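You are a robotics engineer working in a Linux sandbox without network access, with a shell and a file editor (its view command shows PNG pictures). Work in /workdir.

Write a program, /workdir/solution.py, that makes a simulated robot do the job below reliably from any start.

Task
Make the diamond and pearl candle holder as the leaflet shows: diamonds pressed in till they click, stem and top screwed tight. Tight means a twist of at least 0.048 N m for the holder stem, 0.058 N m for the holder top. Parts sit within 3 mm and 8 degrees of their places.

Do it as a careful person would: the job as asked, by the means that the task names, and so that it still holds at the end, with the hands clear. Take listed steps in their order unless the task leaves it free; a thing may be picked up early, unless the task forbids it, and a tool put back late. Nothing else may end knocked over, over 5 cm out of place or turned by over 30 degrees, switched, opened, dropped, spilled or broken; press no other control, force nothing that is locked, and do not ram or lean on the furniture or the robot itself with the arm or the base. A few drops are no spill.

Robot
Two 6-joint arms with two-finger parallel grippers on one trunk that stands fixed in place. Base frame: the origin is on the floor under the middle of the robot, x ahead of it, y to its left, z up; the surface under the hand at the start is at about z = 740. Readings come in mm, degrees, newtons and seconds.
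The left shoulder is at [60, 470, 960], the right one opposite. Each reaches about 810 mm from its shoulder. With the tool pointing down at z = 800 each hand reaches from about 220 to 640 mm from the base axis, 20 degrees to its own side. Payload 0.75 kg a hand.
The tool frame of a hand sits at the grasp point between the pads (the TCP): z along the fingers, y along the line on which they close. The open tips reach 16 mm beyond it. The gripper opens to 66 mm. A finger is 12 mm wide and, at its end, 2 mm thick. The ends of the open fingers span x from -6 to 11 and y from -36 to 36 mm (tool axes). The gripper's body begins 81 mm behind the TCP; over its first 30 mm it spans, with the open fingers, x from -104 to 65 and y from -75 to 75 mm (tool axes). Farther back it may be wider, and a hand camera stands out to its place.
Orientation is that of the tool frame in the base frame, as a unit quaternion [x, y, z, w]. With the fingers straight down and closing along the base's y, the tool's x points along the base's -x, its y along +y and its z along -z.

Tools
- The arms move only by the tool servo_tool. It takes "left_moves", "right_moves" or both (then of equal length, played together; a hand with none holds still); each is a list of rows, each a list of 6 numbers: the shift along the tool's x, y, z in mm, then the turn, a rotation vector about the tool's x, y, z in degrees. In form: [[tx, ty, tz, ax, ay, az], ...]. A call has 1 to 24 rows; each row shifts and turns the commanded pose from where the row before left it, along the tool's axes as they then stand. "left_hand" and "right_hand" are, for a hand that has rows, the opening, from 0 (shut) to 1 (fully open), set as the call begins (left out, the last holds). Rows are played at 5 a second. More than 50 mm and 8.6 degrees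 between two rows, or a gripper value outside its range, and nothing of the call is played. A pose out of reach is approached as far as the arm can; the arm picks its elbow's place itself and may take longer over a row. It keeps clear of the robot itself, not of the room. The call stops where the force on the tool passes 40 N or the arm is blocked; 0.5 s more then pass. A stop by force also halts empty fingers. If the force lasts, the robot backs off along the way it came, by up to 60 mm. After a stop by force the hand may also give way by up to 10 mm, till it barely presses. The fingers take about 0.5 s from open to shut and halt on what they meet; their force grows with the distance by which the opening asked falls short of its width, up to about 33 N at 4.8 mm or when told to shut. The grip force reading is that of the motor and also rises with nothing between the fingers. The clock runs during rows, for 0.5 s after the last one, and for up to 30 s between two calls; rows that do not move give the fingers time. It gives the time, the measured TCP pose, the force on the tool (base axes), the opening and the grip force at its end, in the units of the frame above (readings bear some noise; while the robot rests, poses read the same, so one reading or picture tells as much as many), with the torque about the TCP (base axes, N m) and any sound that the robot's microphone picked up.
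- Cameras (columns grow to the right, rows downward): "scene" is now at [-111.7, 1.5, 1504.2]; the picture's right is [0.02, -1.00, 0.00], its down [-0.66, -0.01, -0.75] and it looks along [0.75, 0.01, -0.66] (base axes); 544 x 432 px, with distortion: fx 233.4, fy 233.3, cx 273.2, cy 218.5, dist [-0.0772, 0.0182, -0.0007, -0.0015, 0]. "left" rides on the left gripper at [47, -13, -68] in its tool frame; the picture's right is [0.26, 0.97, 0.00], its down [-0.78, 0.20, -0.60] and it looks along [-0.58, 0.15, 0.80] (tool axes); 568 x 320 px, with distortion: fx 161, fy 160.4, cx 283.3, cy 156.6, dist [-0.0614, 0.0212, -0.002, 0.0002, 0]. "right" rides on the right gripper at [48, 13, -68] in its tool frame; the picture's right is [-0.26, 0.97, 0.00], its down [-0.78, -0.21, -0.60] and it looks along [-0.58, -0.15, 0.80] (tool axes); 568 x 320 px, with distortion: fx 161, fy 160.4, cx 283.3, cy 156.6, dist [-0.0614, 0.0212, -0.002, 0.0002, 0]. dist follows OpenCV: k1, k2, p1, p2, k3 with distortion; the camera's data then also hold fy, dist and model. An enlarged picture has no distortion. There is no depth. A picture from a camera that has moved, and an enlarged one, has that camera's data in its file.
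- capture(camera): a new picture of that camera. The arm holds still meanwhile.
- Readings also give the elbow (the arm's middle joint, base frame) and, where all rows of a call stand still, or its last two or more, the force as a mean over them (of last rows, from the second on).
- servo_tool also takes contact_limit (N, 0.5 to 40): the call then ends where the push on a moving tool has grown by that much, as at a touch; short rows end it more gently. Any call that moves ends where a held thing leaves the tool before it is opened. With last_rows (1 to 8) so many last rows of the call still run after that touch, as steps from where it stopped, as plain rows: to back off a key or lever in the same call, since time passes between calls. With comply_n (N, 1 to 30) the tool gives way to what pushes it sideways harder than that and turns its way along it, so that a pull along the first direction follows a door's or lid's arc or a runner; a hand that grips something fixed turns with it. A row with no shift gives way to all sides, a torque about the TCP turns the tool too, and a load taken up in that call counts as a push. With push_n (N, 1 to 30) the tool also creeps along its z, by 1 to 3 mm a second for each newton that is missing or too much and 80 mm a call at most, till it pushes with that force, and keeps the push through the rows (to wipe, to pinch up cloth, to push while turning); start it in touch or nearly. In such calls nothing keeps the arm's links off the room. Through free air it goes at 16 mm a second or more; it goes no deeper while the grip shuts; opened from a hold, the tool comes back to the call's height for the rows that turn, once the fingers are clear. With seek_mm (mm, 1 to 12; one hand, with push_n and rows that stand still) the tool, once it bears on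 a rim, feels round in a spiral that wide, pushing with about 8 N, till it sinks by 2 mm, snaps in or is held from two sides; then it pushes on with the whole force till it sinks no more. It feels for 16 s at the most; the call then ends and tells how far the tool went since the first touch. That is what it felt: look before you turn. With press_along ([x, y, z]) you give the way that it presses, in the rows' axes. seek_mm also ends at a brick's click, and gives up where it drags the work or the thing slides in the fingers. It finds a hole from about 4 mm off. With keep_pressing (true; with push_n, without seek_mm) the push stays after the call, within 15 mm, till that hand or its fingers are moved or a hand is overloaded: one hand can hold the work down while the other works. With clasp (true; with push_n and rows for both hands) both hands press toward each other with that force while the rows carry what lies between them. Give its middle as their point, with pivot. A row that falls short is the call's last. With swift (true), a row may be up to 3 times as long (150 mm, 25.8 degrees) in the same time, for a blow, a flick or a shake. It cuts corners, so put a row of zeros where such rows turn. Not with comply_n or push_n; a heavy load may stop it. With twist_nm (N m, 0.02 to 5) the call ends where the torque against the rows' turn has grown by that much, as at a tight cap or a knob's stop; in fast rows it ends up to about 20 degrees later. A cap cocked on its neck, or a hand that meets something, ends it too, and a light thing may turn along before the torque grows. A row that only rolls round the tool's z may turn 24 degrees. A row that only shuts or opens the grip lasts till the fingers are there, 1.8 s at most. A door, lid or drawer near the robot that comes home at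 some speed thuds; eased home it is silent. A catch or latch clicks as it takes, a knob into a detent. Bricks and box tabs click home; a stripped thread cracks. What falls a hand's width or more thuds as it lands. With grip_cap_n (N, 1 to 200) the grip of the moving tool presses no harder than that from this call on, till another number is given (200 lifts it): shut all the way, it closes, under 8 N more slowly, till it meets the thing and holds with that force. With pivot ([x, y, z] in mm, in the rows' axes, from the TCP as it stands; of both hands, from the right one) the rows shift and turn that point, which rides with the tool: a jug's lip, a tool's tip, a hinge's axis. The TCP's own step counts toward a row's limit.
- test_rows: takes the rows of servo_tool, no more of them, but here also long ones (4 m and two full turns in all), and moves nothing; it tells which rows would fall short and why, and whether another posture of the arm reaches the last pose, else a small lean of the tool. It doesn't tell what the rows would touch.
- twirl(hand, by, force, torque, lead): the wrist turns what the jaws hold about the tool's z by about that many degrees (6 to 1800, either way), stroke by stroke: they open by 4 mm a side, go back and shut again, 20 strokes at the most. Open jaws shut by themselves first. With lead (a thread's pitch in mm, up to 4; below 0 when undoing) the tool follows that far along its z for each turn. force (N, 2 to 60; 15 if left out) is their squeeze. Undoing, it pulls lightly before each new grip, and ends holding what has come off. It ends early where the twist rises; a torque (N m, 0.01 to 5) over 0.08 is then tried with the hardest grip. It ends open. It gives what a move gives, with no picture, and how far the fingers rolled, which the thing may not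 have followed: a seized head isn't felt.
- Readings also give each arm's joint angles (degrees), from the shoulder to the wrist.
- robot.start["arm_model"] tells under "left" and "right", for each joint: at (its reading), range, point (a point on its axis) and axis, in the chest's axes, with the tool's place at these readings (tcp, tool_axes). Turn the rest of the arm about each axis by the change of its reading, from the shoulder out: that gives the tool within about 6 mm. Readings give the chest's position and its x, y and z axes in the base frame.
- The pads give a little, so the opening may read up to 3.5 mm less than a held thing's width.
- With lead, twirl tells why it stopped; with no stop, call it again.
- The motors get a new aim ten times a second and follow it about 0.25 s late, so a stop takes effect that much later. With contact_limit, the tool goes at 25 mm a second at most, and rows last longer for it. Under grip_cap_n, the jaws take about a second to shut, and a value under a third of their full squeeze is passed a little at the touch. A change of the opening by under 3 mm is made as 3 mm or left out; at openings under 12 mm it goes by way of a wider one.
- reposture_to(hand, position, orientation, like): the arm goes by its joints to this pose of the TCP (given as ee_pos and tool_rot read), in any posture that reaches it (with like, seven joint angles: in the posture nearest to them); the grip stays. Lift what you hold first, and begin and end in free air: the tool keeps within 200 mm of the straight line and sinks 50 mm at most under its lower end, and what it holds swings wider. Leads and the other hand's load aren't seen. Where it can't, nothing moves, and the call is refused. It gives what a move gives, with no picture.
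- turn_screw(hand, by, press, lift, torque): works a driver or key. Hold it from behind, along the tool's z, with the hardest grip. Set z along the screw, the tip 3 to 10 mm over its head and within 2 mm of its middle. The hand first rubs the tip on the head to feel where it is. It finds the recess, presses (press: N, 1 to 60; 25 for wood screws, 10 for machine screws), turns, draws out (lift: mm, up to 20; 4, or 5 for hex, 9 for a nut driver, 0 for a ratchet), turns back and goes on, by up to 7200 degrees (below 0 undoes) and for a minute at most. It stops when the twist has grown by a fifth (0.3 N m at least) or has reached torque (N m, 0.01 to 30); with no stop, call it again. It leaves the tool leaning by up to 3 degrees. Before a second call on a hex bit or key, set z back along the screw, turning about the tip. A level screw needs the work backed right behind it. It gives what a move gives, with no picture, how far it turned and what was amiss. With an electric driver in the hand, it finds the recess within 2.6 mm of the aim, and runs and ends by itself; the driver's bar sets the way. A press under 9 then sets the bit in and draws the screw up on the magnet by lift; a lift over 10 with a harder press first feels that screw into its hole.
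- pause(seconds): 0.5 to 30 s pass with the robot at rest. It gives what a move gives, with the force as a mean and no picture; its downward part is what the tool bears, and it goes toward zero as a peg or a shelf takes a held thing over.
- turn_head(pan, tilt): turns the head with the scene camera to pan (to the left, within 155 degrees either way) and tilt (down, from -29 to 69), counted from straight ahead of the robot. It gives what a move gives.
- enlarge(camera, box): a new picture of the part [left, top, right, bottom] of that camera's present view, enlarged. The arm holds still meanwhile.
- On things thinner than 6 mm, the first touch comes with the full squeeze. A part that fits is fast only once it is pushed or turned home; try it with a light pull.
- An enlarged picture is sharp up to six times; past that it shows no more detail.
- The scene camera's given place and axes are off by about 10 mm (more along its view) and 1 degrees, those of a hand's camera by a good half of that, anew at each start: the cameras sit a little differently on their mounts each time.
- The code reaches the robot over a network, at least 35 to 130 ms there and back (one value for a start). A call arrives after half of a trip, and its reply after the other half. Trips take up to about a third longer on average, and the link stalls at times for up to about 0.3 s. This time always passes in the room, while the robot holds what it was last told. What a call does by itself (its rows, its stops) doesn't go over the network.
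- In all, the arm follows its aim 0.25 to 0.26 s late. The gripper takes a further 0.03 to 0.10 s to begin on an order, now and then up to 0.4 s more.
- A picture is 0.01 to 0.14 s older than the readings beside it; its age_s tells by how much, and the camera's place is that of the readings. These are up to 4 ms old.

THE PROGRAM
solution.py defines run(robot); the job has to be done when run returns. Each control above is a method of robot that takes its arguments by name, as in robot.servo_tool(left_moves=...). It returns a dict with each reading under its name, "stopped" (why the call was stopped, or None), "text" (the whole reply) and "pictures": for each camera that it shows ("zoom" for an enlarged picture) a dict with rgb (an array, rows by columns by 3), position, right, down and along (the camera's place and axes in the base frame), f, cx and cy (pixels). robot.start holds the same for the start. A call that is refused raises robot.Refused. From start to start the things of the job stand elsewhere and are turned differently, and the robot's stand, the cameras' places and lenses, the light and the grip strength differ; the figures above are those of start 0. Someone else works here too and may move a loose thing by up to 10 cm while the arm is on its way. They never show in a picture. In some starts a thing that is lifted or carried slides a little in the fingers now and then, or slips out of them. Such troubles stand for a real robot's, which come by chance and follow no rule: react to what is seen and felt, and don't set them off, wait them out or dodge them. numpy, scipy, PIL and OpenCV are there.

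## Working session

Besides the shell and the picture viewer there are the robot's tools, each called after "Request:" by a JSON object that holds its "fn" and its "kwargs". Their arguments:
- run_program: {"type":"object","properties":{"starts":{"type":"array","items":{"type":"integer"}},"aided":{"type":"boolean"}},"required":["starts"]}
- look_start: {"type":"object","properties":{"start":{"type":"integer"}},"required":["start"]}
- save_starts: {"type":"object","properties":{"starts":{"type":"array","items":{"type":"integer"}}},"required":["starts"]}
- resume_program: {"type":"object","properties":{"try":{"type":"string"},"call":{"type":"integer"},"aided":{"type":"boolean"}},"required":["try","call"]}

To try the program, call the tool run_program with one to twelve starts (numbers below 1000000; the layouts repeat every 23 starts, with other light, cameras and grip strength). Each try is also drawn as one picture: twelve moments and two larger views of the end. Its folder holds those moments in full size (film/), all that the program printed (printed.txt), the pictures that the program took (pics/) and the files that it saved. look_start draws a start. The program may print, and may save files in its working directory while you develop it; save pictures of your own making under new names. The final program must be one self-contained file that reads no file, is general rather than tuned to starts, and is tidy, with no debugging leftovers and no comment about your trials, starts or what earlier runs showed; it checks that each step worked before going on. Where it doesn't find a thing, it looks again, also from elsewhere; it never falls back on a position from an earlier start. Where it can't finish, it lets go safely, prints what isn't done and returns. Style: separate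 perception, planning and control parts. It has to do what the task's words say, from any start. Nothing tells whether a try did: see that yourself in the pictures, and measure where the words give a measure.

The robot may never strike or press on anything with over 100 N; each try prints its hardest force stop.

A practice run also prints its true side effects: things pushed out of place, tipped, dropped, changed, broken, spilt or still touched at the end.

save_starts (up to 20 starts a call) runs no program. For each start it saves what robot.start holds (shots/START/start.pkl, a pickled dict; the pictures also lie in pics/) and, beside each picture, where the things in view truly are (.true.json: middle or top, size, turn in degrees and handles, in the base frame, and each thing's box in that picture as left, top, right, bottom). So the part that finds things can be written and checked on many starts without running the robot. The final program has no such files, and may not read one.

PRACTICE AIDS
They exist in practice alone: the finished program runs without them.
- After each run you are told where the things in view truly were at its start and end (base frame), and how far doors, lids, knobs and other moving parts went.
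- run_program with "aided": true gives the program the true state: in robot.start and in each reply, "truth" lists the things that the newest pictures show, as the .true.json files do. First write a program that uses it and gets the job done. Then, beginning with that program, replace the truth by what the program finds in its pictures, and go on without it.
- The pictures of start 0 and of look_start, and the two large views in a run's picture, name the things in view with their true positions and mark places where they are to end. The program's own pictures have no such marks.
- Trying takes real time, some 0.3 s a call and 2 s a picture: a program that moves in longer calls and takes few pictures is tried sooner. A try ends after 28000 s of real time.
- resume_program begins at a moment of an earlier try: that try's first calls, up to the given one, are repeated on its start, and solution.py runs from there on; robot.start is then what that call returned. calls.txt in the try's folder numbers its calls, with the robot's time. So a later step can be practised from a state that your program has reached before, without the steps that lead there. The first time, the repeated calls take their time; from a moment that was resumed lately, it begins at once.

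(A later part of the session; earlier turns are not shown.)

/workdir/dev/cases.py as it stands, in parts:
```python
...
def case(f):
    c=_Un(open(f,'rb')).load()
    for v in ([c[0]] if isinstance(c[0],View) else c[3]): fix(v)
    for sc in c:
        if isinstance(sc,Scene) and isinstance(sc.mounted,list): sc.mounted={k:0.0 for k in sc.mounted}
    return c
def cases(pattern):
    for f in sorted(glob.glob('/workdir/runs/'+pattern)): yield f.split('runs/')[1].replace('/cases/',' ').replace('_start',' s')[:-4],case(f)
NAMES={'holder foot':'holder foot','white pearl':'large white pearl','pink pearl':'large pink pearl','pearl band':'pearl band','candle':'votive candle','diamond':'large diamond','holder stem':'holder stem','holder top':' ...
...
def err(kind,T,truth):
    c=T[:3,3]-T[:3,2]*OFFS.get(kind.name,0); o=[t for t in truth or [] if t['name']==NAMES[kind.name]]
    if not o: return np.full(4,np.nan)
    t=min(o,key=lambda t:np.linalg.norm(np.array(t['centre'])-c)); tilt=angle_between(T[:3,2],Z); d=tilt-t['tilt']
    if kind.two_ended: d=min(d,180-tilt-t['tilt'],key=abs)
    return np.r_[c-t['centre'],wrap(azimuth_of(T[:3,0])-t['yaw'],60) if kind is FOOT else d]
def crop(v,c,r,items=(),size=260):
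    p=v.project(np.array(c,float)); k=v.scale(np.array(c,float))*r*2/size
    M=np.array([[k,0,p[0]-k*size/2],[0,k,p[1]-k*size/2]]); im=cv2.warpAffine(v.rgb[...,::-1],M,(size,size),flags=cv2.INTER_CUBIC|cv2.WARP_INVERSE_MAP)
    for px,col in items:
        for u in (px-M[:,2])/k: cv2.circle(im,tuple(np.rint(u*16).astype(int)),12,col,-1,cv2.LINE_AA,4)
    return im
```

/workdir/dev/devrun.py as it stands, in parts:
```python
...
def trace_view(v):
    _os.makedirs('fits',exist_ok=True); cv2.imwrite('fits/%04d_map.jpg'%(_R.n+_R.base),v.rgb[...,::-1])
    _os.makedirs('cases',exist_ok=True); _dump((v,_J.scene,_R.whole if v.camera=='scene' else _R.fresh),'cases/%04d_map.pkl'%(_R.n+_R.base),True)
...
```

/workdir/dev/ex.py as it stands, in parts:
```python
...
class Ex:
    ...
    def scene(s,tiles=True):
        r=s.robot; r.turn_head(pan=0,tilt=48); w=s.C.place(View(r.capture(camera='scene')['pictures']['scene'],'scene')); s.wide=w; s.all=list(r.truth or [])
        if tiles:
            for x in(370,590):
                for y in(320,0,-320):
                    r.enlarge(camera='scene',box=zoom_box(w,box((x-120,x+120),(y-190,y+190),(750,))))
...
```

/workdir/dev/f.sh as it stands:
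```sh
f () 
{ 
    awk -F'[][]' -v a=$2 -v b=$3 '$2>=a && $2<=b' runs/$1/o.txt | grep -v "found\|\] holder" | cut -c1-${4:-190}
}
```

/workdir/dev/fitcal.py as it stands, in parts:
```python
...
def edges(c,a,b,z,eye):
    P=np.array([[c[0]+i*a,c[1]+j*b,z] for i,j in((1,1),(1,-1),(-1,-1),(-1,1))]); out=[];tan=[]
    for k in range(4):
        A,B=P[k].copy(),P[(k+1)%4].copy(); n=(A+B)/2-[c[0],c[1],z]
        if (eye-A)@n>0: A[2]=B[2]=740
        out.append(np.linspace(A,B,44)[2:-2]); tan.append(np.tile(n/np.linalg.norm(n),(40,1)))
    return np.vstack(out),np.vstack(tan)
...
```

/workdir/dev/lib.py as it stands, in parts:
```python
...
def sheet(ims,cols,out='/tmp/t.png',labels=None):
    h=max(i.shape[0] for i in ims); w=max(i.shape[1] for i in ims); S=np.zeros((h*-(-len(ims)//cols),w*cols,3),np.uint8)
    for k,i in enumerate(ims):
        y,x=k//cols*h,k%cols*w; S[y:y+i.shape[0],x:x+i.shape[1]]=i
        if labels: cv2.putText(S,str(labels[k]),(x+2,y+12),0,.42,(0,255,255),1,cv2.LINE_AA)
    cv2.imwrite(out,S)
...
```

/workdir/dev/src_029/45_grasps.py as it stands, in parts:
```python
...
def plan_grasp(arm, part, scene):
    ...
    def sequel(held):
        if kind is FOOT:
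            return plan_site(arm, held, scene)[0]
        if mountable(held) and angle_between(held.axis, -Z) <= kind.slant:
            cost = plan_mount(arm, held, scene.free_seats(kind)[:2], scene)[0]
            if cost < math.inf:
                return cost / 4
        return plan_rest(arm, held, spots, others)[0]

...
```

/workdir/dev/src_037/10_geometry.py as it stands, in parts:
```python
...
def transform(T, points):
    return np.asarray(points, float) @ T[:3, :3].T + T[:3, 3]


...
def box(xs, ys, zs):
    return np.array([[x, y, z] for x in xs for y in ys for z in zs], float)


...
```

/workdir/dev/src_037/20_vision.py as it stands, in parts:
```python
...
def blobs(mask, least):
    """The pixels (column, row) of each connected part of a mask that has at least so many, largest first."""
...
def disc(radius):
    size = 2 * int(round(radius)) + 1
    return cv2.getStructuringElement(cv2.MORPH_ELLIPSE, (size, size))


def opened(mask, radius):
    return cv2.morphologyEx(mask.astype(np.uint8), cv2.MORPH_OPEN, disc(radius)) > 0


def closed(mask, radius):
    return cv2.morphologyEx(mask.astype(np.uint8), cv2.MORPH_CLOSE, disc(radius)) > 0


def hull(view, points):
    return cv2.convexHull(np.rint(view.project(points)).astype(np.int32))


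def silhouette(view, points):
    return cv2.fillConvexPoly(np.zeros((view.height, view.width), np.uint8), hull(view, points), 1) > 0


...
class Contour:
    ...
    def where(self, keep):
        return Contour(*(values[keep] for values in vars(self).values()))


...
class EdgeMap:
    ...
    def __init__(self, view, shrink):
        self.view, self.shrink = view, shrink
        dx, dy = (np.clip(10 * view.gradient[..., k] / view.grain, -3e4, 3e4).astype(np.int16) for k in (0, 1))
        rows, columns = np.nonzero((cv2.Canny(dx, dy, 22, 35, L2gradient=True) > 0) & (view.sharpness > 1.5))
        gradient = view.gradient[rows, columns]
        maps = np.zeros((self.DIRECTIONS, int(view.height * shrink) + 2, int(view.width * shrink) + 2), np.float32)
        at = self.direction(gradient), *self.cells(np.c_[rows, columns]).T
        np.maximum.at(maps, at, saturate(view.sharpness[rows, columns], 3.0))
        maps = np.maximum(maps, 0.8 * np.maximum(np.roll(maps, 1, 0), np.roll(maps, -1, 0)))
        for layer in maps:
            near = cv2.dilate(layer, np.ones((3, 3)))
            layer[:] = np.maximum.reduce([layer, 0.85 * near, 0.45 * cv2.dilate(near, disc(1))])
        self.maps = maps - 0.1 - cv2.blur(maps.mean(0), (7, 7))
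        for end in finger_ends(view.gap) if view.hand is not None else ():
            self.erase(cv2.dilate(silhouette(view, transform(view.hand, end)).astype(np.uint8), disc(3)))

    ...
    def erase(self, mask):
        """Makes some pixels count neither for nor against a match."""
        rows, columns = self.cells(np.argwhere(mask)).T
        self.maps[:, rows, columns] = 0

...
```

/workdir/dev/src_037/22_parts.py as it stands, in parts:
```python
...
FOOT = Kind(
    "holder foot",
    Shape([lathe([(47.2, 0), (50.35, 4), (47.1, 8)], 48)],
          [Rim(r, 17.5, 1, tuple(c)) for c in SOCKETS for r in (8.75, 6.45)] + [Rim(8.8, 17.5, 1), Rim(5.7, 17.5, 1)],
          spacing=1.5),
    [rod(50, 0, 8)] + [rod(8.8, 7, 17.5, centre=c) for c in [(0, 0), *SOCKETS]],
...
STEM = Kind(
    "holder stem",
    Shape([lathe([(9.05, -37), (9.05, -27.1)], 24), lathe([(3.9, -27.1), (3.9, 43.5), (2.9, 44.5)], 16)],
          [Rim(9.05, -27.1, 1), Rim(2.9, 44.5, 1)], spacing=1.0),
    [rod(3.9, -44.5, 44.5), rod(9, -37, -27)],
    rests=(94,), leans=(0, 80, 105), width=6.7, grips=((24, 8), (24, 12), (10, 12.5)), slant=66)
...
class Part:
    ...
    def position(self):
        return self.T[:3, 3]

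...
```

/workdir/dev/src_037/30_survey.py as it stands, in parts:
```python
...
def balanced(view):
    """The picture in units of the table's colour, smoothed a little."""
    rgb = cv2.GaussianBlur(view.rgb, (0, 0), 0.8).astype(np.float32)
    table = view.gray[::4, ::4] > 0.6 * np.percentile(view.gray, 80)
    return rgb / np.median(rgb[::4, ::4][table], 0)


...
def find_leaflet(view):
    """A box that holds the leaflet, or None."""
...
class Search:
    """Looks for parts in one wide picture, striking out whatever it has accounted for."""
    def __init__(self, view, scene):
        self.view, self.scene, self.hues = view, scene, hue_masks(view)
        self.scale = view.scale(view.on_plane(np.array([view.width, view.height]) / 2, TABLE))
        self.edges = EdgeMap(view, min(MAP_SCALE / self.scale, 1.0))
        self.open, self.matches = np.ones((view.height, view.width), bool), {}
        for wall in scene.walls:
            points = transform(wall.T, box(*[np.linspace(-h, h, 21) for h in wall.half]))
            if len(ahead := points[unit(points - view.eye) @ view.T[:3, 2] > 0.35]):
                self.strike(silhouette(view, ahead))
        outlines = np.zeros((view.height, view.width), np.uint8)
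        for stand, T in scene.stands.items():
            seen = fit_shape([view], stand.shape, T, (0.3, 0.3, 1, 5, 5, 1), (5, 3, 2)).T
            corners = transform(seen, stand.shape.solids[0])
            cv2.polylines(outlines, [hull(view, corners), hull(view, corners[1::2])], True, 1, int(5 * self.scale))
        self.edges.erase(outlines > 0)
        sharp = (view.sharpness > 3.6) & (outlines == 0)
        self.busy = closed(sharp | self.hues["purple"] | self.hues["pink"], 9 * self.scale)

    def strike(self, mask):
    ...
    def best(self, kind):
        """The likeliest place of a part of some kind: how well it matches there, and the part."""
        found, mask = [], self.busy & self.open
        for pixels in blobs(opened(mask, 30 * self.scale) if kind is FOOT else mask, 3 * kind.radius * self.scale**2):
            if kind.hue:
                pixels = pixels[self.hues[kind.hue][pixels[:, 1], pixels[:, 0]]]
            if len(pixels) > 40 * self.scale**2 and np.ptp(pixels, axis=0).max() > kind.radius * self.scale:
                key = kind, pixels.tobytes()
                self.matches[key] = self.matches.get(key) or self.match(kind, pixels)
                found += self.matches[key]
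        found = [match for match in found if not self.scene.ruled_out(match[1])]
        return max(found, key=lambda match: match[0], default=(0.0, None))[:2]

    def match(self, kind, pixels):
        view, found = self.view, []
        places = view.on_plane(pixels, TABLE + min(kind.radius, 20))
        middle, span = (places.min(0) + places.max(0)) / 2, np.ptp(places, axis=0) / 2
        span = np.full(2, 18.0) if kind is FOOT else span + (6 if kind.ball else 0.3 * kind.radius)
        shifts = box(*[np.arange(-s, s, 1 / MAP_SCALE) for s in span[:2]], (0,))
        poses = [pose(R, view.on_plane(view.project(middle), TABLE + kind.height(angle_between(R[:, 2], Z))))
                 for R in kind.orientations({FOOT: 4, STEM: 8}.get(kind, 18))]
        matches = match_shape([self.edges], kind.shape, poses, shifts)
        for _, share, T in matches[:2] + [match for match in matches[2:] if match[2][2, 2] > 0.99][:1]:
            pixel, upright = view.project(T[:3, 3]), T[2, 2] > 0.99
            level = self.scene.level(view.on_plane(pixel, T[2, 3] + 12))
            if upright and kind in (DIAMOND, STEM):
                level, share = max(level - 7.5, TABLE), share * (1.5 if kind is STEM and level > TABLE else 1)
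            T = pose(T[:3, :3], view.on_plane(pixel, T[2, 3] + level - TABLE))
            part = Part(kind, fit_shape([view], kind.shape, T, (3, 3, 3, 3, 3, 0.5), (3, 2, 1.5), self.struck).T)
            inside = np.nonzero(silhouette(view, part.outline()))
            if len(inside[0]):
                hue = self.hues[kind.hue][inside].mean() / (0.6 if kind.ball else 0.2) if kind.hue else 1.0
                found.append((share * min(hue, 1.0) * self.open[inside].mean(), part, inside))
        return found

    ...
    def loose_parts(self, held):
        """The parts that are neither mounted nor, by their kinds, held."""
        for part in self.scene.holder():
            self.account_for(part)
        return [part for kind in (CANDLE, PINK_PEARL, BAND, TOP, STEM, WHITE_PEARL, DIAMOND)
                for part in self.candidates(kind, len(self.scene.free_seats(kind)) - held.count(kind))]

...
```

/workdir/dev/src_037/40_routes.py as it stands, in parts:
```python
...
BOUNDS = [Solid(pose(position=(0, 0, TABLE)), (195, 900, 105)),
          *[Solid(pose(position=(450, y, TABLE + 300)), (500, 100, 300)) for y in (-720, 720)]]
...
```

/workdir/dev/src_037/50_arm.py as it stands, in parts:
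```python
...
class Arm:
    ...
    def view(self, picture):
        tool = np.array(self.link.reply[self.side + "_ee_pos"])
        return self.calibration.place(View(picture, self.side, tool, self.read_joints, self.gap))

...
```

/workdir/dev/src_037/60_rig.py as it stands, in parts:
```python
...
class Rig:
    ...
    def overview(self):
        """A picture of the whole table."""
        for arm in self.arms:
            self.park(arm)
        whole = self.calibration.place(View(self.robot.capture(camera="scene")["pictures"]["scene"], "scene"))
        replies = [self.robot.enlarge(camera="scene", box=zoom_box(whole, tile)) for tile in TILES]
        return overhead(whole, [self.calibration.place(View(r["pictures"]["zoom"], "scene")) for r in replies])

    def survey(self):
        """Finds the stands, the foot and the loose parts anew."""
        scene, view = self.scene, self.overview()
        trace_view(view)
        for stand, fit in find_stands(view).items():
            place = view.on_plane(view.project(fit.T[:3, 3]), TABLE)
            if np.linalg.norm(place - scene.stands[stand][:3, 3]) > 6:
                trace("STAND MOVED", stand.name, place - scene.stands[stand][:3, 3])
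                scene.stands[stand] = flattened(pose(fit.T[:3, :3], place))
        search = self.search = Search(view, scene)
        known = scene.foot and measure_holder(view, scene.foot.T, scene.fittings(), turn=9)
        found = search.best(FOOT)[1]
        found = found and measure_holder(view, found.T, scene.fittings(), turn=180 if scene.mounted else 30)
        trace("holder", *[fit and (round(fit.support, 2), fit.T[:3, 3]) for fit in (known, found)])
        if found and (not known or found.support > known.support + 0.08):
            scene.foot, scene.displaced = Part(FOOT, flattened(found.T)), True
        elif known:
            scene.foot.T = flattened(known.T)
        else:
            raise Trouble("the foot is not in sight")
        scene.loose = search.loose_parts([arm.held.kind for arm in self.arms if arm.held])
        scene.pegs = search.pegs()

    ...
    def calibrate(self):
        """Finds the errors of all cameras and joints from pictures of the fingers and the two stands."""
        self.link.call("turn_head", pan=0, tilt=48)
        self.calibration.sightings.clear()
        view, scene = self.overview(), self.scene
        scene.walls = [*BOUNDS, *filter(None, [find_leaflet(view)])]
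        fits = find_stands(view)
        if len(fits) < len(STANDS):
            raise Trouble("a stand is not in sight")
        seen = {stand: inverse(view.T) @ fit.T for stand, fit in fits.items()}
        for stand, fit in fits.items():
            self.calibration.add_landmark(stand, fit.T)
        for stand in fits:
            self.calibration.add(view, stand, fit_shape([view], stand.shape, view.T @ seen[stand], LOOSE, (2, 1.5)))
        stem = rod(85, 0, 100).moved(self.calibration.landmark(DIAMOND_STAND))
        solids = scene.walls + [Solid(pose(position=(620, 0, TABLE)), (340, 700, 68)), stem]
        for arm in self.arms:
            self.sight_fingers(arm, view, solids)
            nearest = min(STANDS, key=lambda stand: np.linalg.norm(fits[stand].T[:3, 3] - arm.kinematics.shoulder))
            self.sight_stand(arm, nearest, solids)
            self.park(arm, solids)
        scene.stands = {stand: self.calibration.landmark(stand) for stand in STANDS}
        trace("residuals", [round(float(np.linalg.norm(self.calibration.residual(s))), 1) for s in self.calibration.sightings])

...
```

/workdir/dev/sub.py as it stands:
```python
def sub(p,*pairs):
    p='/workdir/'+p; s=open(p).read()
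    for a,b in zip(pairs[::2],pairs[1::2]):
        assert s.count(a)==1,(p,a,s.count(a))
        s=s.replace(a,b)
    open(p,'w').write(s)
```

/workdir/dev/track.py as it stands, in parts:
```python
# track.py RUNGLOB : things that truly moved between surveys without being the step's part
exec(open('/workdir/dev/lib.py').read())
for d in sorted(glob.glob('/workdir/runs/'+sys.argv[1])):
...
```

```bash
cd /workdir; . dev/f.sh; python3 dev/track.py '037_*' | grep -v "978\|-> \[3[0-9][0-9]\. *-\?[0-9]\?[0-9]\. " | head -40; grep -n "STEP\|TROUBLE" runs/037_start17/o.txt | head -14
```

```text
7 13 67 121 large diamond [316. 179. 750.] 90 -> [298. 248. 749.] 63 d 71
7 13 390 463 holder stem [575. 220. 793.] 0 -> [273. 473. 959.] 13 d 428
7 17 69 86 holder foot [447. -23. 749.] 0 -> [491.  58. 749.] 0 d 92
7 17 369 411 holder stem [587. 217. 793.] 0 -> [586. 161. 761.] 95 d 65
1:[0] === STEP 0 None t 0 cpu 0 wall 0
22:[68] === STEP 1 diamond t 160 cpu 9 wall 100
39:[83] TROUBLE the holder is no longer where it was 
84:[153] === STEP 2 diamond t 305 cpu 42 wall 257
112:[192] === STEP 3 diamond t 370 cpu 55 wall 325
154:[268] === STEP 4 diamond t 535 cpu 114 wall 527
179:[305] === STEP 5 diamond t 596 cpu 127 wall 592
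211:[366] === STEP 6 diamond t 717 cpu 162 wall 732
234:[408] TROUBLE no diamond is to be had 
265:[469] === STEP 7 holder stem t 924 cpu 212 wall 911
294:[512] TROUBLE no holder stem is to be had 
420:[760] TROUBLE no holder stem is to be had 
456:[808] TROUBLE no holder stem is to be had 
486:[856] TROUBLE no holder stem is to be had 
```

```bash
cd /workdir; sed -n 211,330p runs/037_start17/o.txt | grep -v "found \(candle\|pink\|pearl b\|white\|holder top\)" | cut -c1-170
```

```text
[366] === STEP 6 diamond t 717 cpu 162 wall 732
[377] holder (0.55, array([342.98,  -0.4 , 739.14])) (0.55, array([342.94,  -0.4 , 739.19]))
[377]   found holder stem 0.4 [706.14 -15.29 755.31]
[377]   found diamond 0.19 [714.37 357.37 750.65]
[382] inspect diamond sup 0.27 n 409 at [712.9 355.3 748.2] tilt 92 moved [-1.4 -2.1 -2.4] 11 deg err [109.1  11.7  -1.7] truetilt 90
[382]   as pearl 0.16
[386] inspect diamond sup 0.30 n 407 at [713.7 344.5 748.5] tilt 94 moved [  0.8 -10.7   0.3] 88 deg err [113.3   4.6  -1.3] truetilt 90
[386]   as pearl 0.18
[386]   found diamond 0.22 [635.1  218.82 750.59]
[390] inspect diamond sup 0.27 n 295 at [655.7 233.  766.2] tilt 33 moved [20.6 14.2 15.6] 97 deg err [  49.8 -107.    13.2] truetilt 90
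[390]   as pearl 0.1
[394] inspect diamond sup 0.14 n 94 at [635.9 212.1 781.9] tilt 89 moved [-19.8 -20.9  15.7] 60 deg err [  28.7 -126.2   31.8] truetilt 90
[394]   found diamond 0.18 [653.41 223.89 750.61]
[399] inspect diamond sup 0.23 n 349 at [674.2 224.5 752.7] tilt 30 moved [20.8  0.6  2.1] 99 deg err [  68.4 -115.5   -0.4] truetilt 90
[399]   as pearl 0.07
[404] inspect diamond sup 0.19 n 143 at [686.1 203.7 768.7] tilt 179 moved [ 11.9 -20.8  16. ] 150 deg err [  82.1 -136.2   22.3] truetilt 90
[408] onholder diamond sup 0.32 n 355 at [325.1  26.9 761.8] tilt 90 moved [0. 0. 0.] 0 deg err [11.  22.5 -1.2] truetilt 0
[408] TROUBLE no diamond is to be had 
[419] holder (0.54, array([342.93,  -0.43, 739.19])) (0.54, array([342.92,  -0.43, 739.2 ]))
[419]   found holder stem 0.41 [708.34 329.73 747.18]
[419]   found diamond 0.15 [606.94 331.01 750.95]
[424] inspect diamond sup 0.60 n 320 at [606.4 330.4 751.4] tilt 91 moved [-0.5 -0.6  0.5] 131 deg err [-0.4 -7.4  1.5] truetilt 90
[424]   as pearl 0.29
[424] grasp plan_grasp left 166.0 [ 8. 99.  3. -0.  8. 34.]
[426]   confirm sup 0.76 n 212 at [606.8 330.2 751.9] tilt 89 moved [ 0.4 -0.3  0.5] 2 deg err [-0.1 -7.7  1.9] truetilt 90
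[430]   reach reaching for the diamond [1.21 0.66 1.35] None
[431]   shut 20.6
[434]   held sup 0.76 n 162 at [604.3 355.6 792.4] tilt 91 moved [-0.4 -0.3  0.3] 0 deg err [ 0.4 -7.3  1.5] truetilt 90
[437]   reach putting the diamond down [-1.06  0.3  -0.57] None
[444] inspect diamond sup 0.61 n 426 at [360.6 199.7 750.1] tilt 64 moved [ 1.7 -0.5 -1. ] 2 deg err [-1.9 -6.4 -0.5] truetilt 63
[444]   as pearl 0.33
[444] grasp plan_grasp left 29.0 [42. 22.  4.  0.  9. 34.]
[447]   confirm sup 0.74 n 222 at [360.3 199.9 750.5] tilt 63 moved [-0.3  0.2  0.4] 3 deg err [-2.  -6.4 -0.1] truetilt 63
[449]   reach reaching for the diamond [0.06 1.52 0.05] None
[450]   shut 20.6
[453]   held sup 0.59 n 170 at [294.1 -49.8 793.3] tilt 8 moved [-0.1 -0.3 -0.8] 2 deg err [-3.4 -5.5 -0.3] truetilt 9
[455]   holder sup 0.43 n 515 at [341.4  -2.4 738.8] tilt 0 moved [-1.6 -2.  -1.2] 0 deg err [-3.7 -6.4 -1.2] truetilt 0 yawerr 0
[463]   over miss [-0.9  1.5 -0.7] F [-1.9, 2.3, 3.8] gap 20.6 
[464]   in miss [ 0.5  0.3 -5.8] F [-5.9, 9.5, 3.1] gap 20.6 
[465]   press 15 [-6.0, 10.2, 20.7] [ 0.59 -0.32 -0.35] 
[466]   press 6 [-6.8, 10.0, 26.7] [ 0.72  0.37 -1.29] snap
[466]   down miss [ 1.3  0.6 -0.4] F [-6.8, 10.0, 26.7] gap 20.6 
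[469] === STEP 7 holder stem t 924 cpu 212 wall 911
[480] holder (0.56, array([343.15,  -0.58, 738.94])) (0.55, array([343.06,  -0.54, 739.06]))
[480]   found holder stem 0.41 [708.33 329.77 747.18]
[485] inspect holder stem sup 0.45 n 516 at [708.5 317.2 742.5] tilt 90 moved [  0.2 -12.6  -4.7] 172 deg err [122.5 156.2 -18.5] truetilt 95
[489] inspect holder stem sup 0.45 n 515 at [708.6 301.7 742.2] tilt 90 moved [  0.1 -15.5  -0.3] 0 deg err [122.6 140.7 -18.8] truetilt 95
[489]   found holder stem 0.4 [706.17 -15.34 755.28]
[497] inspect holder stem sup 0.71 n 410 at [721.7 -16.  735.7] tilt 93 moved [ 15.5  -0.7 -19.6] 17 deg err [ 135.7 -177.   -25.3] truetilt 95
[497] grasp plan_grasp right inf None
[497] grasp plan_grasp left inf None
[497]   found holder stem 0.39 [703.15 140.49 755.21]
[502] inspect holder stem sup 0.50 n 537 at [708.8 131.3 748.8] tilt 104 moved [ 5.7 -9.2 -6.4] 10 deg err [122.8 -29.7 -12.2] truetilt 95
[506] inspect holder stem sup 0.42 n 538 at [710.4 148.4 743.6] tilt 76 moved [ 1.6 17.1 -5.2] 180 deg err [124.4 -12.6 -17.4] truetilt 95
[506] grasp plan_grasp left inf None
[506] grasp plan_grasp right inf None
[506] grasp plan_grasp right inf None
[506] grasp plan_grasp left inf None
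[506] grasp plan_any_grasp right inf None
[506] grasp plan_any_grasp left inf None
[506] grasp plan_grasp left inf None
[506] grasp plan_grasp right inf None
[506] grasp plan_any_grasp left inf None
[506] grasp plan_any_grasp right inf None
[512] onholder holder stem sup 0.39 n 598 at [349.6   4.9 773.5] tilt 80 moved [0. 0. 0.] 0 deg err [-236.4 -156.1   12.5] truetilt 95
[512] TROUBLE no holder stem is to be had 
[523] holder (0.56, array([343.16,  -0.58, 738.94])) (0.56, array([343.09,  -0.56, 739.  ]))
[523]   found holder stem 0.4 [708.34 329.85 747.17]
[529] inspect holder stem sup 0.42 n 596 at [708.1 329.2 743.7] tilt 93 moved [-0.2 -0.6 -3.4] 5 deg err [122.1 168.2 -17.3] truetilt 95
[533] inspect holder stem sup 0.38 n 517 at [708.9 310.  742. ] tilt 91 moved [  0.8 -19.3  -1.7] 176 deg err [122.9 149.  -19. ] truetilt 95
[533]   found holder stem 0.39 [706.18 -15.34 755.29]
[540] inspect holder stem sup 0.64 n 447 at [709.1   6.8 754.1] tilt 103 moved [ 2.9 22.1 -1.2] 145 deg err [ 123.1 -154.2   -6.9] truetilt 95
[540] grasp plan_grasp left inf None
[540] grasp plan_grasp right inf None
[540]   found holder stem 0.3 [713.64  77.94 747.13]
[545] inspect holder stem sup 0.49 n 454 at [708.5  65.9 750.7] tilt 94 moved [ -5.1 -12.    3.6] 1 deg err [122.5 -95.1 -10.3] truetilt 95
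[549] inspect holder stem sup 0.47 n 457 at [710.5  65.8 748.6] tilt 93 moved [ 2.  -0.1 -2.1] 1 deg err [124.5 -95.2 -12.4] truetilt 95
[549] grasp plan_grasp left inf None
[549] grasp plan_grasp right inf None
[549] grasp plan_grasp left inf None
[549] grasp plan_grasp right inf None
[549] grasp plan_any_grasp left inf None
[549] grasp plan_any_grasp right inf None
[549] grasp plan_grasp left inf None
[549] grasp plan_grasp right inf None
[549] grasp plan_any_grasp left inf None
[549] grasp plan_any_grasp right inf None
[554] onholder holder stem sup 0.38 n 615 at [342.6   1.8 785. ] tilt 1 moved [0. 0. 0.] 0 deg err [-243.4 -159.2   24. ] truetilt 95
[557]   found holder stem 0.03 [486.25 120.58 755.29]
[559]   found holder stem 0.05 [280.69 -53.1  747.1 ]
[562]   found holder stem 0.02 [586.14 -51.6  755.27]
[565]   found holder stem 0.12 [554.54 109.46 747.08]
[568]   found holder stem 0.03 [383.88 -85.35 747.07]
[571]   found holder stem 0.02 [264.96 239.36 755.32]
[573]   found holder stem 0.12 [400.37 152.02 755.3 ]
[575]   found holder stem 0.15 [592.13 150.44 770.3 ]
```

```bash
cd /workdir; ls runs/037_start17/fits | grep map | head -12 | tr '\n' ' '; cat > /tmp/s.py <<'EOF'
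exec(open('/workdir/dev/cases.py').read())
for s in range(12,20):
    f=sorted(glob.glob(f'/workdir/runs/037_start{s}/cases/*_map.pkl'))[0]; v,sc,tr=case(f); print(s,[(w.T[:3,3].round(),np.round(w.half)) for w in sc.walls[3:]])
ims=[]
for n in('0377','0480'):
    v,sc,tr=case(f'/workdir/runs/037_start17/cases/{n}_map.pkl'); ims.append(v.rgb[:460,200:1300,::-1])
cv2.imwrite('/tmp/t.png',np.vstack(ims))
EOF
python3 /tmp/s.py; grep "found holder stem" runs/037_start17/o.txt | head -8
```

```text
0077_map.jpg 0094_map.jpg 0164_map.jpg 0203_map.jpg 0279_map.jpg 0316_map.jpg 0377_map.jpg 0419_map.jpg 0480_map.jpg 0523_map.jpg 0557_map.jpg 0559_map.jpg 12 [(array([783.,  35., 890.]), array([100., 227., 150.]))]
13 [(array([818., 140., 890.]), array([100., 229., 150.]))]
14 [(array([776., 131., 890.]), array([100., 230., 150.]))]
15 [(array([821., -35., 890.]), array([100., 228., 150.]))]
16 [(array([ 864., -183.,  890.]), array([100., 226., 150.]))]
17 [(array([835., 156., 890.]), array([100., 228., 150.]))]
18 [(array([817., 103., 890.]), array([100., 226., 150.]))]
19 [(array([778., 121., 890.]), array([100., 223., 150.]))]
[77]   found holder stem 0.39 [708.34 329.97 747.16]
[94]   found holder stem 0.41 [706.15 -15.38 755.3 ]
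[164]   found holder stem 0.41 [706.16 -15.43 755.29]
[203]   found holder stem 0.56 [587.19 211.66 791.89]
[279]   found holder stem 0.4 [708.32 329.8  747.18]
[316]   found holder stem 0.4 [706.15 -15.26 755.3 ]
[377]   found holder stem 0.4 [706.14 -15.29 755.31]
[419]   found holder stem 0.41 [708.34 329.73 747.18]
```

View /tmp/t.png

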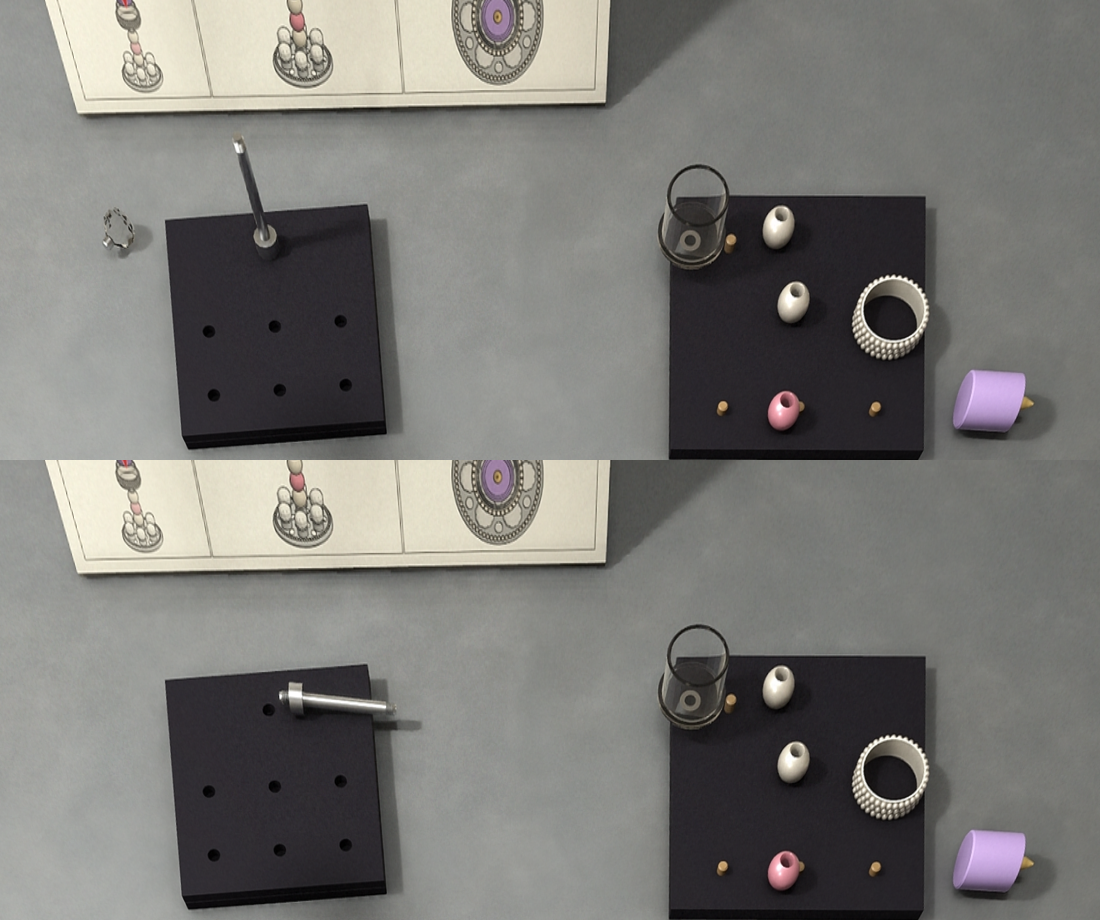

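```bash
cd /workdir; cat > /tmp/s.py <<'EOF'
exec(open('/workdir/dev/cases.py').read())
ims=[];lab=[]
for run in sorted(glob.glob('/workdir/runs/03[567]_start*')):
    fs=sorted(glob.glob(run+'/cases/*_map.pkl'))
    if not fs: continue
    v,sc,tr=case(fs[0])
    red, _, blue = cv2.split(balanced(v))
    paper = opened(closed(red > np.where(red > 1.07 * blue, 1.05, 1.4), 6), 9)
    im=v.rgb[...,::-1].copy(); im[paper,0]=255; im[paper,1]//=2
    w=find_leaflet(v)
    if w: cv2.polylines(im,[hull(v,transform(w.T,box(*[(-h,h) for h in w.half[:2]],(-150,))))],True,(0,0,255),3)
    ims.append(cv2.resize(im[:260,150:1330],None,fx=.36,fy=.36,interpolation=cv2.INTER_AREA)); lab.append(run[-11:])
sheet(ims,3,'/tmp/t.png',lab)
EOF
python3 /tmp/s.py
```

```text
(no output)
```

View /tmp/t.png

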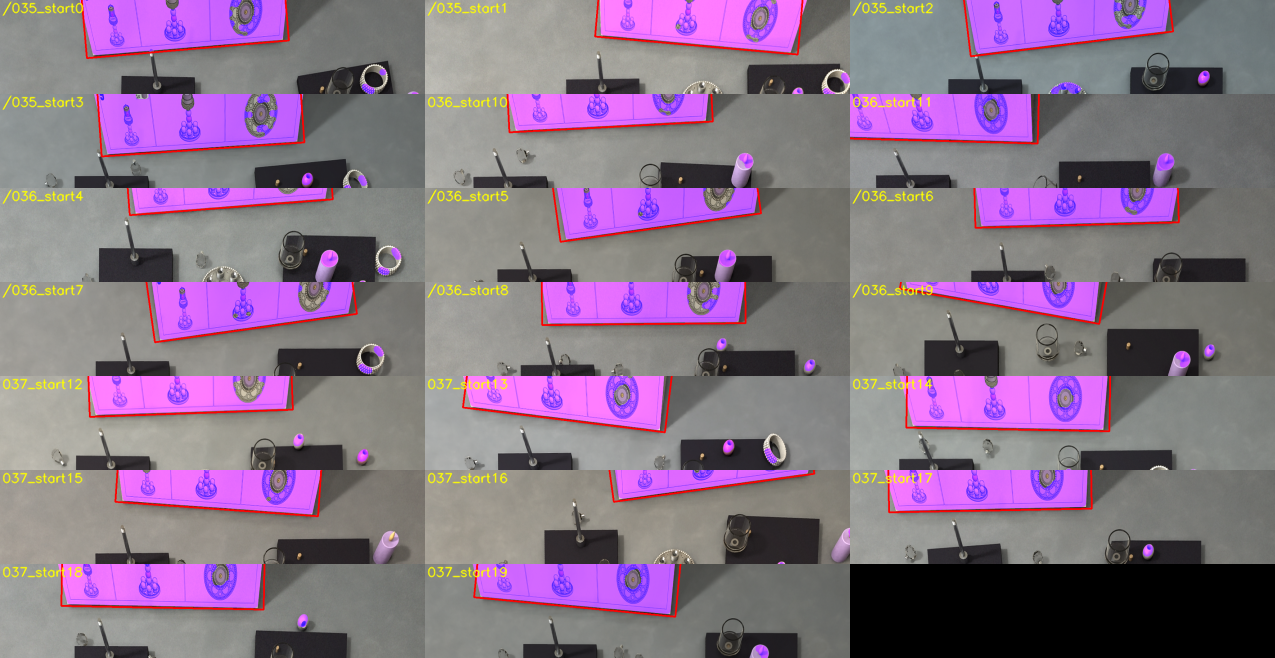

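```bash
cd /workdir; cat > /tmp/e.py <<'EOF'
exec(open('dev/sub.py').read())
sub('src/60_rig.py','''        scene, view = self.scene, self.overview()
        trace_view(view)
''','''        scene, view = self.scene, self.overview()
        trace_view(view)
        if leaflet := find_leaflet(view):
            scene.walls = [*BOUNDS, leaflet]
''','''        scene.walls = [*BOUNDS, *filter(None, [find_leaflet(view)])]
''','''        if leaflet := find_leaflet(view):
            scene.walls = [*BOUNDS, replace(leaflet, padding=25.0)]
''')
EOF
python3 /tmp/e.py; cat > dev/t39.py <<'EOF'
# survey replay: are all true loose parts found?
exec(open('/workdir/dev/cases.py').read())
import collections
KINDS={v:k for k,v in NAMES.items()}
log=[]
def trace(*a): log.append(a)
tot=collections.Counter()
for n,(v,sc,tr) in cases(sys.argv[1]+'/cases/*_map.pkl'):
    if v.camera!='scene' or sc.foot is None: continue
    if len(sys.argv)>2 and not eval(sys.argv[2]): continue
    sc.walls=[*BOUNDS,find_leaflet(v)]; sc.dismissed=[]; sc.misses=[]
    f=[t for t in tr if t['name']=='holder foot']
    if f and math.dist(f[0]['centre'][:2],sc.foot.position[:2])>14: continue
    log.clear(); parts=Search(v,sc).loose_parts([]); sh={id(a[3].base) if a[3] is not None else 0:a[2] for a in log}
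    out=[]
    for t in tr:
        if t['name'] in KINDS and t['name']!='holder foot' and math.dist(t['centre'][:2],sc.foot.position[:2])>45 and t['centre'][2]<900:
            d=min([math.dist(p.position[:2],t['centre'][:2]) for p in parts if p.kind.name==KINDS[t['name']]],default=99)
            tot[t['name'],d<25]+=1
            if d>=25: out.append('MISS %s %s t%s'%(t['name'][-7:],t['centre'],t['tilt']))
    for p in parts:
        if np.linalg.norm(err(p.kind,p.T,tr)[:2])>25: out.append('FALSE %s %s %.2f'%(p.kind.name,p.position.round(),sh.get(id(p.T),0)))
    if out: print(n,' | '.join(out),flush=True)
print(sorted(tot.items()))
EOF
time python3 dev/t39.py '037_start17' 'int(n.split()[2][:4])<530'
```

```text
037 s17 0164_map MISS diamond [604.0, 340.0, 750.0] t90 | FALSE diamond [506. 101. 751.] 0.17
037 s17 0203_map MISS diamond [604.0, 340.0, 750.0] t90 | FALSE diamond [509. 101. 751.] 0.17
037 s17 0316_map MISS diamond [604.0, 340.0, 750.0] t90 | FALSE diamond [518. 102. 751.] 0.15
037 s17 0377_map MISS diamond [604.0, 340.0, 750.0] t90 | MISS er stem [587.0, 217.0, 793.0] t0 | FALSE holder stem [652. 230. 755.] 0.26 | FALSE diamond [517. 102. 751.] 0.18
037 s17 0419_map MISS diamond [604.0, 340.0, 750.0] t90 | FALSE diamond [510. 101. 751.] 0.16
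[(('holder stem', False), 1), (('holder stem', True), 7), (('holder top', True), 8), (('large diamond', False), 5), (('large diamond', True), 11), (('large pink pearl', True), 8), (('large white pearl', True), 16), (('pearl band', True), 8), (('votive candle', True), 8)]
real	0m33.623s
user	0m32.906s
sys	0m1.104s
```

```bash
cd /workdir; (python3 dev/t39.py '037_start1[2-689]' 'int(n.split()[2][:4])<520' > /tmp/o1.txt & python3 dev/t39.py '036_start*' 'int(n.split()[2][:4])<420 and int(n.split()[2][:4])%3>0' > /tmp/o2.txt; wait); cut -c1-200 /tmp/o1.txt /tmp/o2.txt
```

```text
037 s13 0471_map FALSE holder stem [566. 131. 747.] 0.15
037 s14 0124_map MISS diamond [633.0, 296.0, 750.0] t90
037 s14 0159_map MISS diamond [633.0, 296.0, 750.0] t90
037 s14 0236_map MISS diamond [633.0, 296.0, 750.0] t90
037 s14 0291_map MISS diamond [633.0, 296.0, 750.0] t90
037 s14 0371_map MISS diamond [633.0, 296.0, 750.0] t90
037 s14 0386_map MISS diamond [633.0, 296.0, 750.0] t90
037 s15 0168_map FALSE diamond [575.  66. 751.] 0.23
037 s15 0243_map FALSE diamond [575.  66. 751.] 0.25
037 s15 0278_map FALSE diamond [575.  66. 751.] 0.24
037 s15 0337_map FALSE diamond [575.  66. 751.] 0.23
037 s15 0374_map FALSE diamond [575.  66. 751.] 0.26
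037 s16 0150_map MISS diamond [687.0, 126.0, 750.0] t90 | FALSE diamond [575.  18. 751.] 0.13
037 s16 0205_map MISS diamond [687.0, 126.0, 750.0] t90
037 s16 0244_map MISS diamond [687.0, 126.0, 750.0] t90 | MISS der top [615.0, -212.0, 776.0] t0 | FALSE holder top [585.  24. 766.] 0.29 | FALSE diamond [ 639. -202.  751.] 0.22
037 s16 0280_map MISS diamond [687.0, 126.0, 750.0] t90 | FALSE diamond [627.  38. 751.] 0.14
037 s16 0335_map MISS diamond [687.0, 126.0, 750.0] t90 | FALSE diamond [627.  38. 751.] 0.13
037 s16 0361_map MISS diamond [687.0, 126.0, 750.0] t90 | FALSE diamond [627.  38. 751.] 0.14
[(('holder stem', True), 43), (('holder top', False), 1), (('holder top', True), 46), (('large diamond', False), 12), (('large diamond', True), 90), (('large pink pearl', True), 47), (('large white pe
036 s5 0385_map FALSE diamond [ 590. -139.  763.] 0.15
036 s7 0206_map MISS diamond [438.0, 306.0, 750.0] t90 | FALSE diamond [ 536. -103.  751.] 0.16
036 s8 0175_map MISS diamond [454.0, 67.0, 753.0] t180 | FALSE diamond [ 588. -188.  763.] 0.11
036 s8 0268_map MISS diamond [454.0, 67.0, 753.0] t180 | FALSE diamond [561.  68. 751.] 0.13
036 s9 0113_map FALSE diamond [509. 166. 772.] 0.25 | FALSE diamond [ 635. -143.  763.] 0.13
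036 s9 0223_map FALSE diamond [516. 167. 766.] 0.26
[(('holder stem', True), 31), (('holder top', True), 31), (('large diamond', False), 3), (('large diamond', True), 88), (('large pink pearl', True), 31), (('large white pearl', True), 62), (('pearl ba
```

```bash
cd /workdir; cat > /tmp/s.py <<'EOF'
exec(open('/workdir/dev/cases.py').read())
ims=[];lab=[]
for run,n,c in [('037_start14','0124',(633,296,750)),('037_start16','0205',(687,126,750)),('037_start17','0164',(604,340,750)),('036_start7','0206',(438,306,750)),('036_start8','0175',(454,67,753)),('037_start17','0164',(506,101,751)),('037_start17','0377',(587,217,793)),('037_start16','0244',(615,-212,776)),('037_start16','0244',(585,24,766)),('037_start15','0243',(575,66,751))]:
    v,sc,tr=case(f'/workdir/runs/{run}/cases/{n}_map.pkl'); sc.walls=[*BOUNDS,find_leaflet(v)]; s=Search(v,sc)
    a=crop(v,c,45,size=200); rgb=v.rgb; v.rgb=(np.dstack([s.busy*120,s.open*60,np.clip(s.edges.maps.max(0)[:v.height,:v.width]*255,0,255)])).astype(np.uint8); b=crop(v,c,45,size=200); v.rgb=rgb
    ims.append(np.vstack([a,b])); lab.append(run[-2:]+' %.2f'%v.grain)
sheet(ims,5,'/tmp/t.png',lab)
EOF
python3 /tmp/s.py
```

```text
(no output)
```

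View /tmp/t.png

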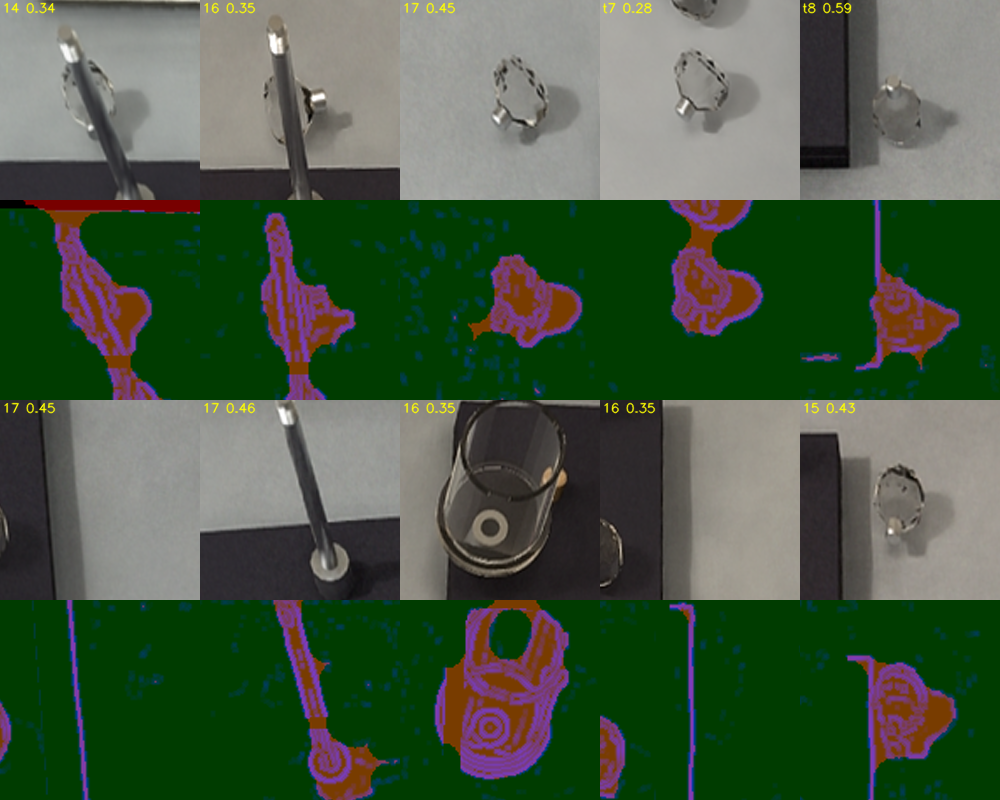

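```bash
cd /workdir; cat > /tmp/e.py <<'EOF'
exec(open('dev/sub.py').read())
sub('src/30_survey.py','''        self.busy = closed(sharp | self.hues["purple"] | self.hues["pink"], 9 * self.scale)
''','''        self.busy = opened(closed(sharp | self.hues["purple"] | self.hues["pink"], 9 * self.scale), 2 * self.scale)
''','''        for pixels in blobs(opened(mask, 30 * self.scale) if kind is FOOT else mask, 3 * kind.radius * self.scale**2):
''','''        if kind is FOOT:
            mask = opened(mask, 30 * self.scale)
        elif kind is STEM:  # it may be cut in two where it crosses the edge of a stand
            mask = grown(mask, 5 * self.scale)
        for pixels in blobs(mask, 3 * kind.radius * self.scale**2):
''','''                hue = self.hues[kind.hue][inside].mean() / (0.6 if kind.ball else 0.2) if kind.hue else 1.0
                found.append((share * min(hue, 1.0) * self.open[inside].mean(), part, inside))
''','''                fill = (self.hues[kind.hue] if kind.hue else self.busy)[inside].mean() / (0.6 if kind.ball else 0.2)
                found.append((share * min(fill, 1.0) * self.open[inside].mean(), part, inside))
''')
sub('src/20_vision.py','''def opened(mask''','''def grown(mask, radius):
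    return cv2.dilate(mask.astype(np.uint8), disc(radius)) > 0


def opened(mask''','''self.erase(cv2.dilate(silhouette(view, transform(view.hand, end)).astype(np.uint8), disc(3)))''','''self.erase(grown(silhouette(view, transform(view.hand, end)), 3))''')
EOF
python3 /tmp/e.py; (python3 dev/t39.py '037_start1[2-9]' 'int(n.split()[2][:4])<530' > /tmp/o1.txt & python3 dev/t39.py '036_start*' 'int(n.split()[2][:4])<420 and int(n.split()[2][:4])%3>0' > /tmp/o2.txt; wait); cut -c1-200 /tmp/o1.txt /tmp/o2.txt | grep -v "s15.*575"
```

```text
037 s14 0124_map MISS diamond [633.0, 296.0, 750.0] t90
037 s14 0159_map MISS diamond [633.0, 296.0, 750.0] t90 | MISS er stem [574.0, 270.0, 793.0] t0 | FALSE holder stem [597. 285. 762.] 0.32
037 s14 0236_map MISS diamond [633.0, 296.0, 750.0] t90 | MISS er stem [574.0, 270.0, 793.0] t0 | FALSE holder stem [597. 285. 762.] 0.31
037 s14 0291_map MISS diamond [633.0, 296.0, 750.0] t90 | MISS er stem [574.0, 270.0, 793.0] t0 | FALSE holder stem [597. 285. 762.] 0.31
037 s14 0371_map MISS diamond [633.0, 296.0, 750.0] t90 | MISS er stem [574.0, 270.0, 793.0] t0 | FALSE holder stem [597. 285. 762.] 0.33
037 s14 0386_map MISS diamond [633.0, 296.0, 750.0] t90
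037 s16 0150_map MISS diamond [687.0, 126.0, 750.0] t90
037 s16 0205_map MISS diamond [687.0, 126.0, 750.0] t90
037 s16 0244_map MISS diamond [687.0, 126.0, 750.0] t90
037 s16 0280_map MISS diamond [687.0, 126.0, 750.0] t90
037 s16 0335_map MISS diamond [687.0, 126.0, 750.0] t90
037 s16 0361_map MISS diamond [687.0, 126.0, 750.0] t90
037 s17 0164_map MISS er stem [587.0, 217.0, 793.0] t0 | FALSE holder stem [652. 230. 755.] 0.25
037 s17 0316_map MISS diamond [604.0, 340.0, 750.0] t90 | MISS er stem [587.0, 217.0, 793.0] t0 | FALSE holder stem [652. 230. 755.] 0.26 | FALSE diamond [592. 213. 766.] 0.15
037 s17 0377_map MISS er stem [587.0, 217.0, 793.0] t0 | FALSE holder stem [651. 230. 755.] 0.26
[(('holder stem', False), 7), (('holder stem', True), 44), (('holder top', True), 55), (('large diamond', False), 13), (('large diamond', True), 105), (('large pink pearl', True), 55), (('large white 
036 s5 0385_map FALSE diamond [ 590. -139.  763.] 0.15
036 s7 0206_map MISS diamond [438.0, 306.0, 750.0] t90 | FALSE diamond [ 593. -188.  763.] 0.14
036 s8 0268_map MISS diamond [454.0, 67.0, 753.0] t180 | FALSE diamond [ 588. -188.  763.] 0.12
036 s9 0113_map FALSE diamond [516. 166. 766.] 0.23 | FALSE diamond [ 635. -143.  763.] 0.11
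036 s9 0223_map FALSE diamond [516. 167. 766.] 0.25
[(('holder stem', True), 31), (('holder top', True), 31), (('large diamond', False), 2), (('large diamond', True), 89), (('large pink pearl', True), 31), (('large white pearl', True), 62), (('pearl ba
```

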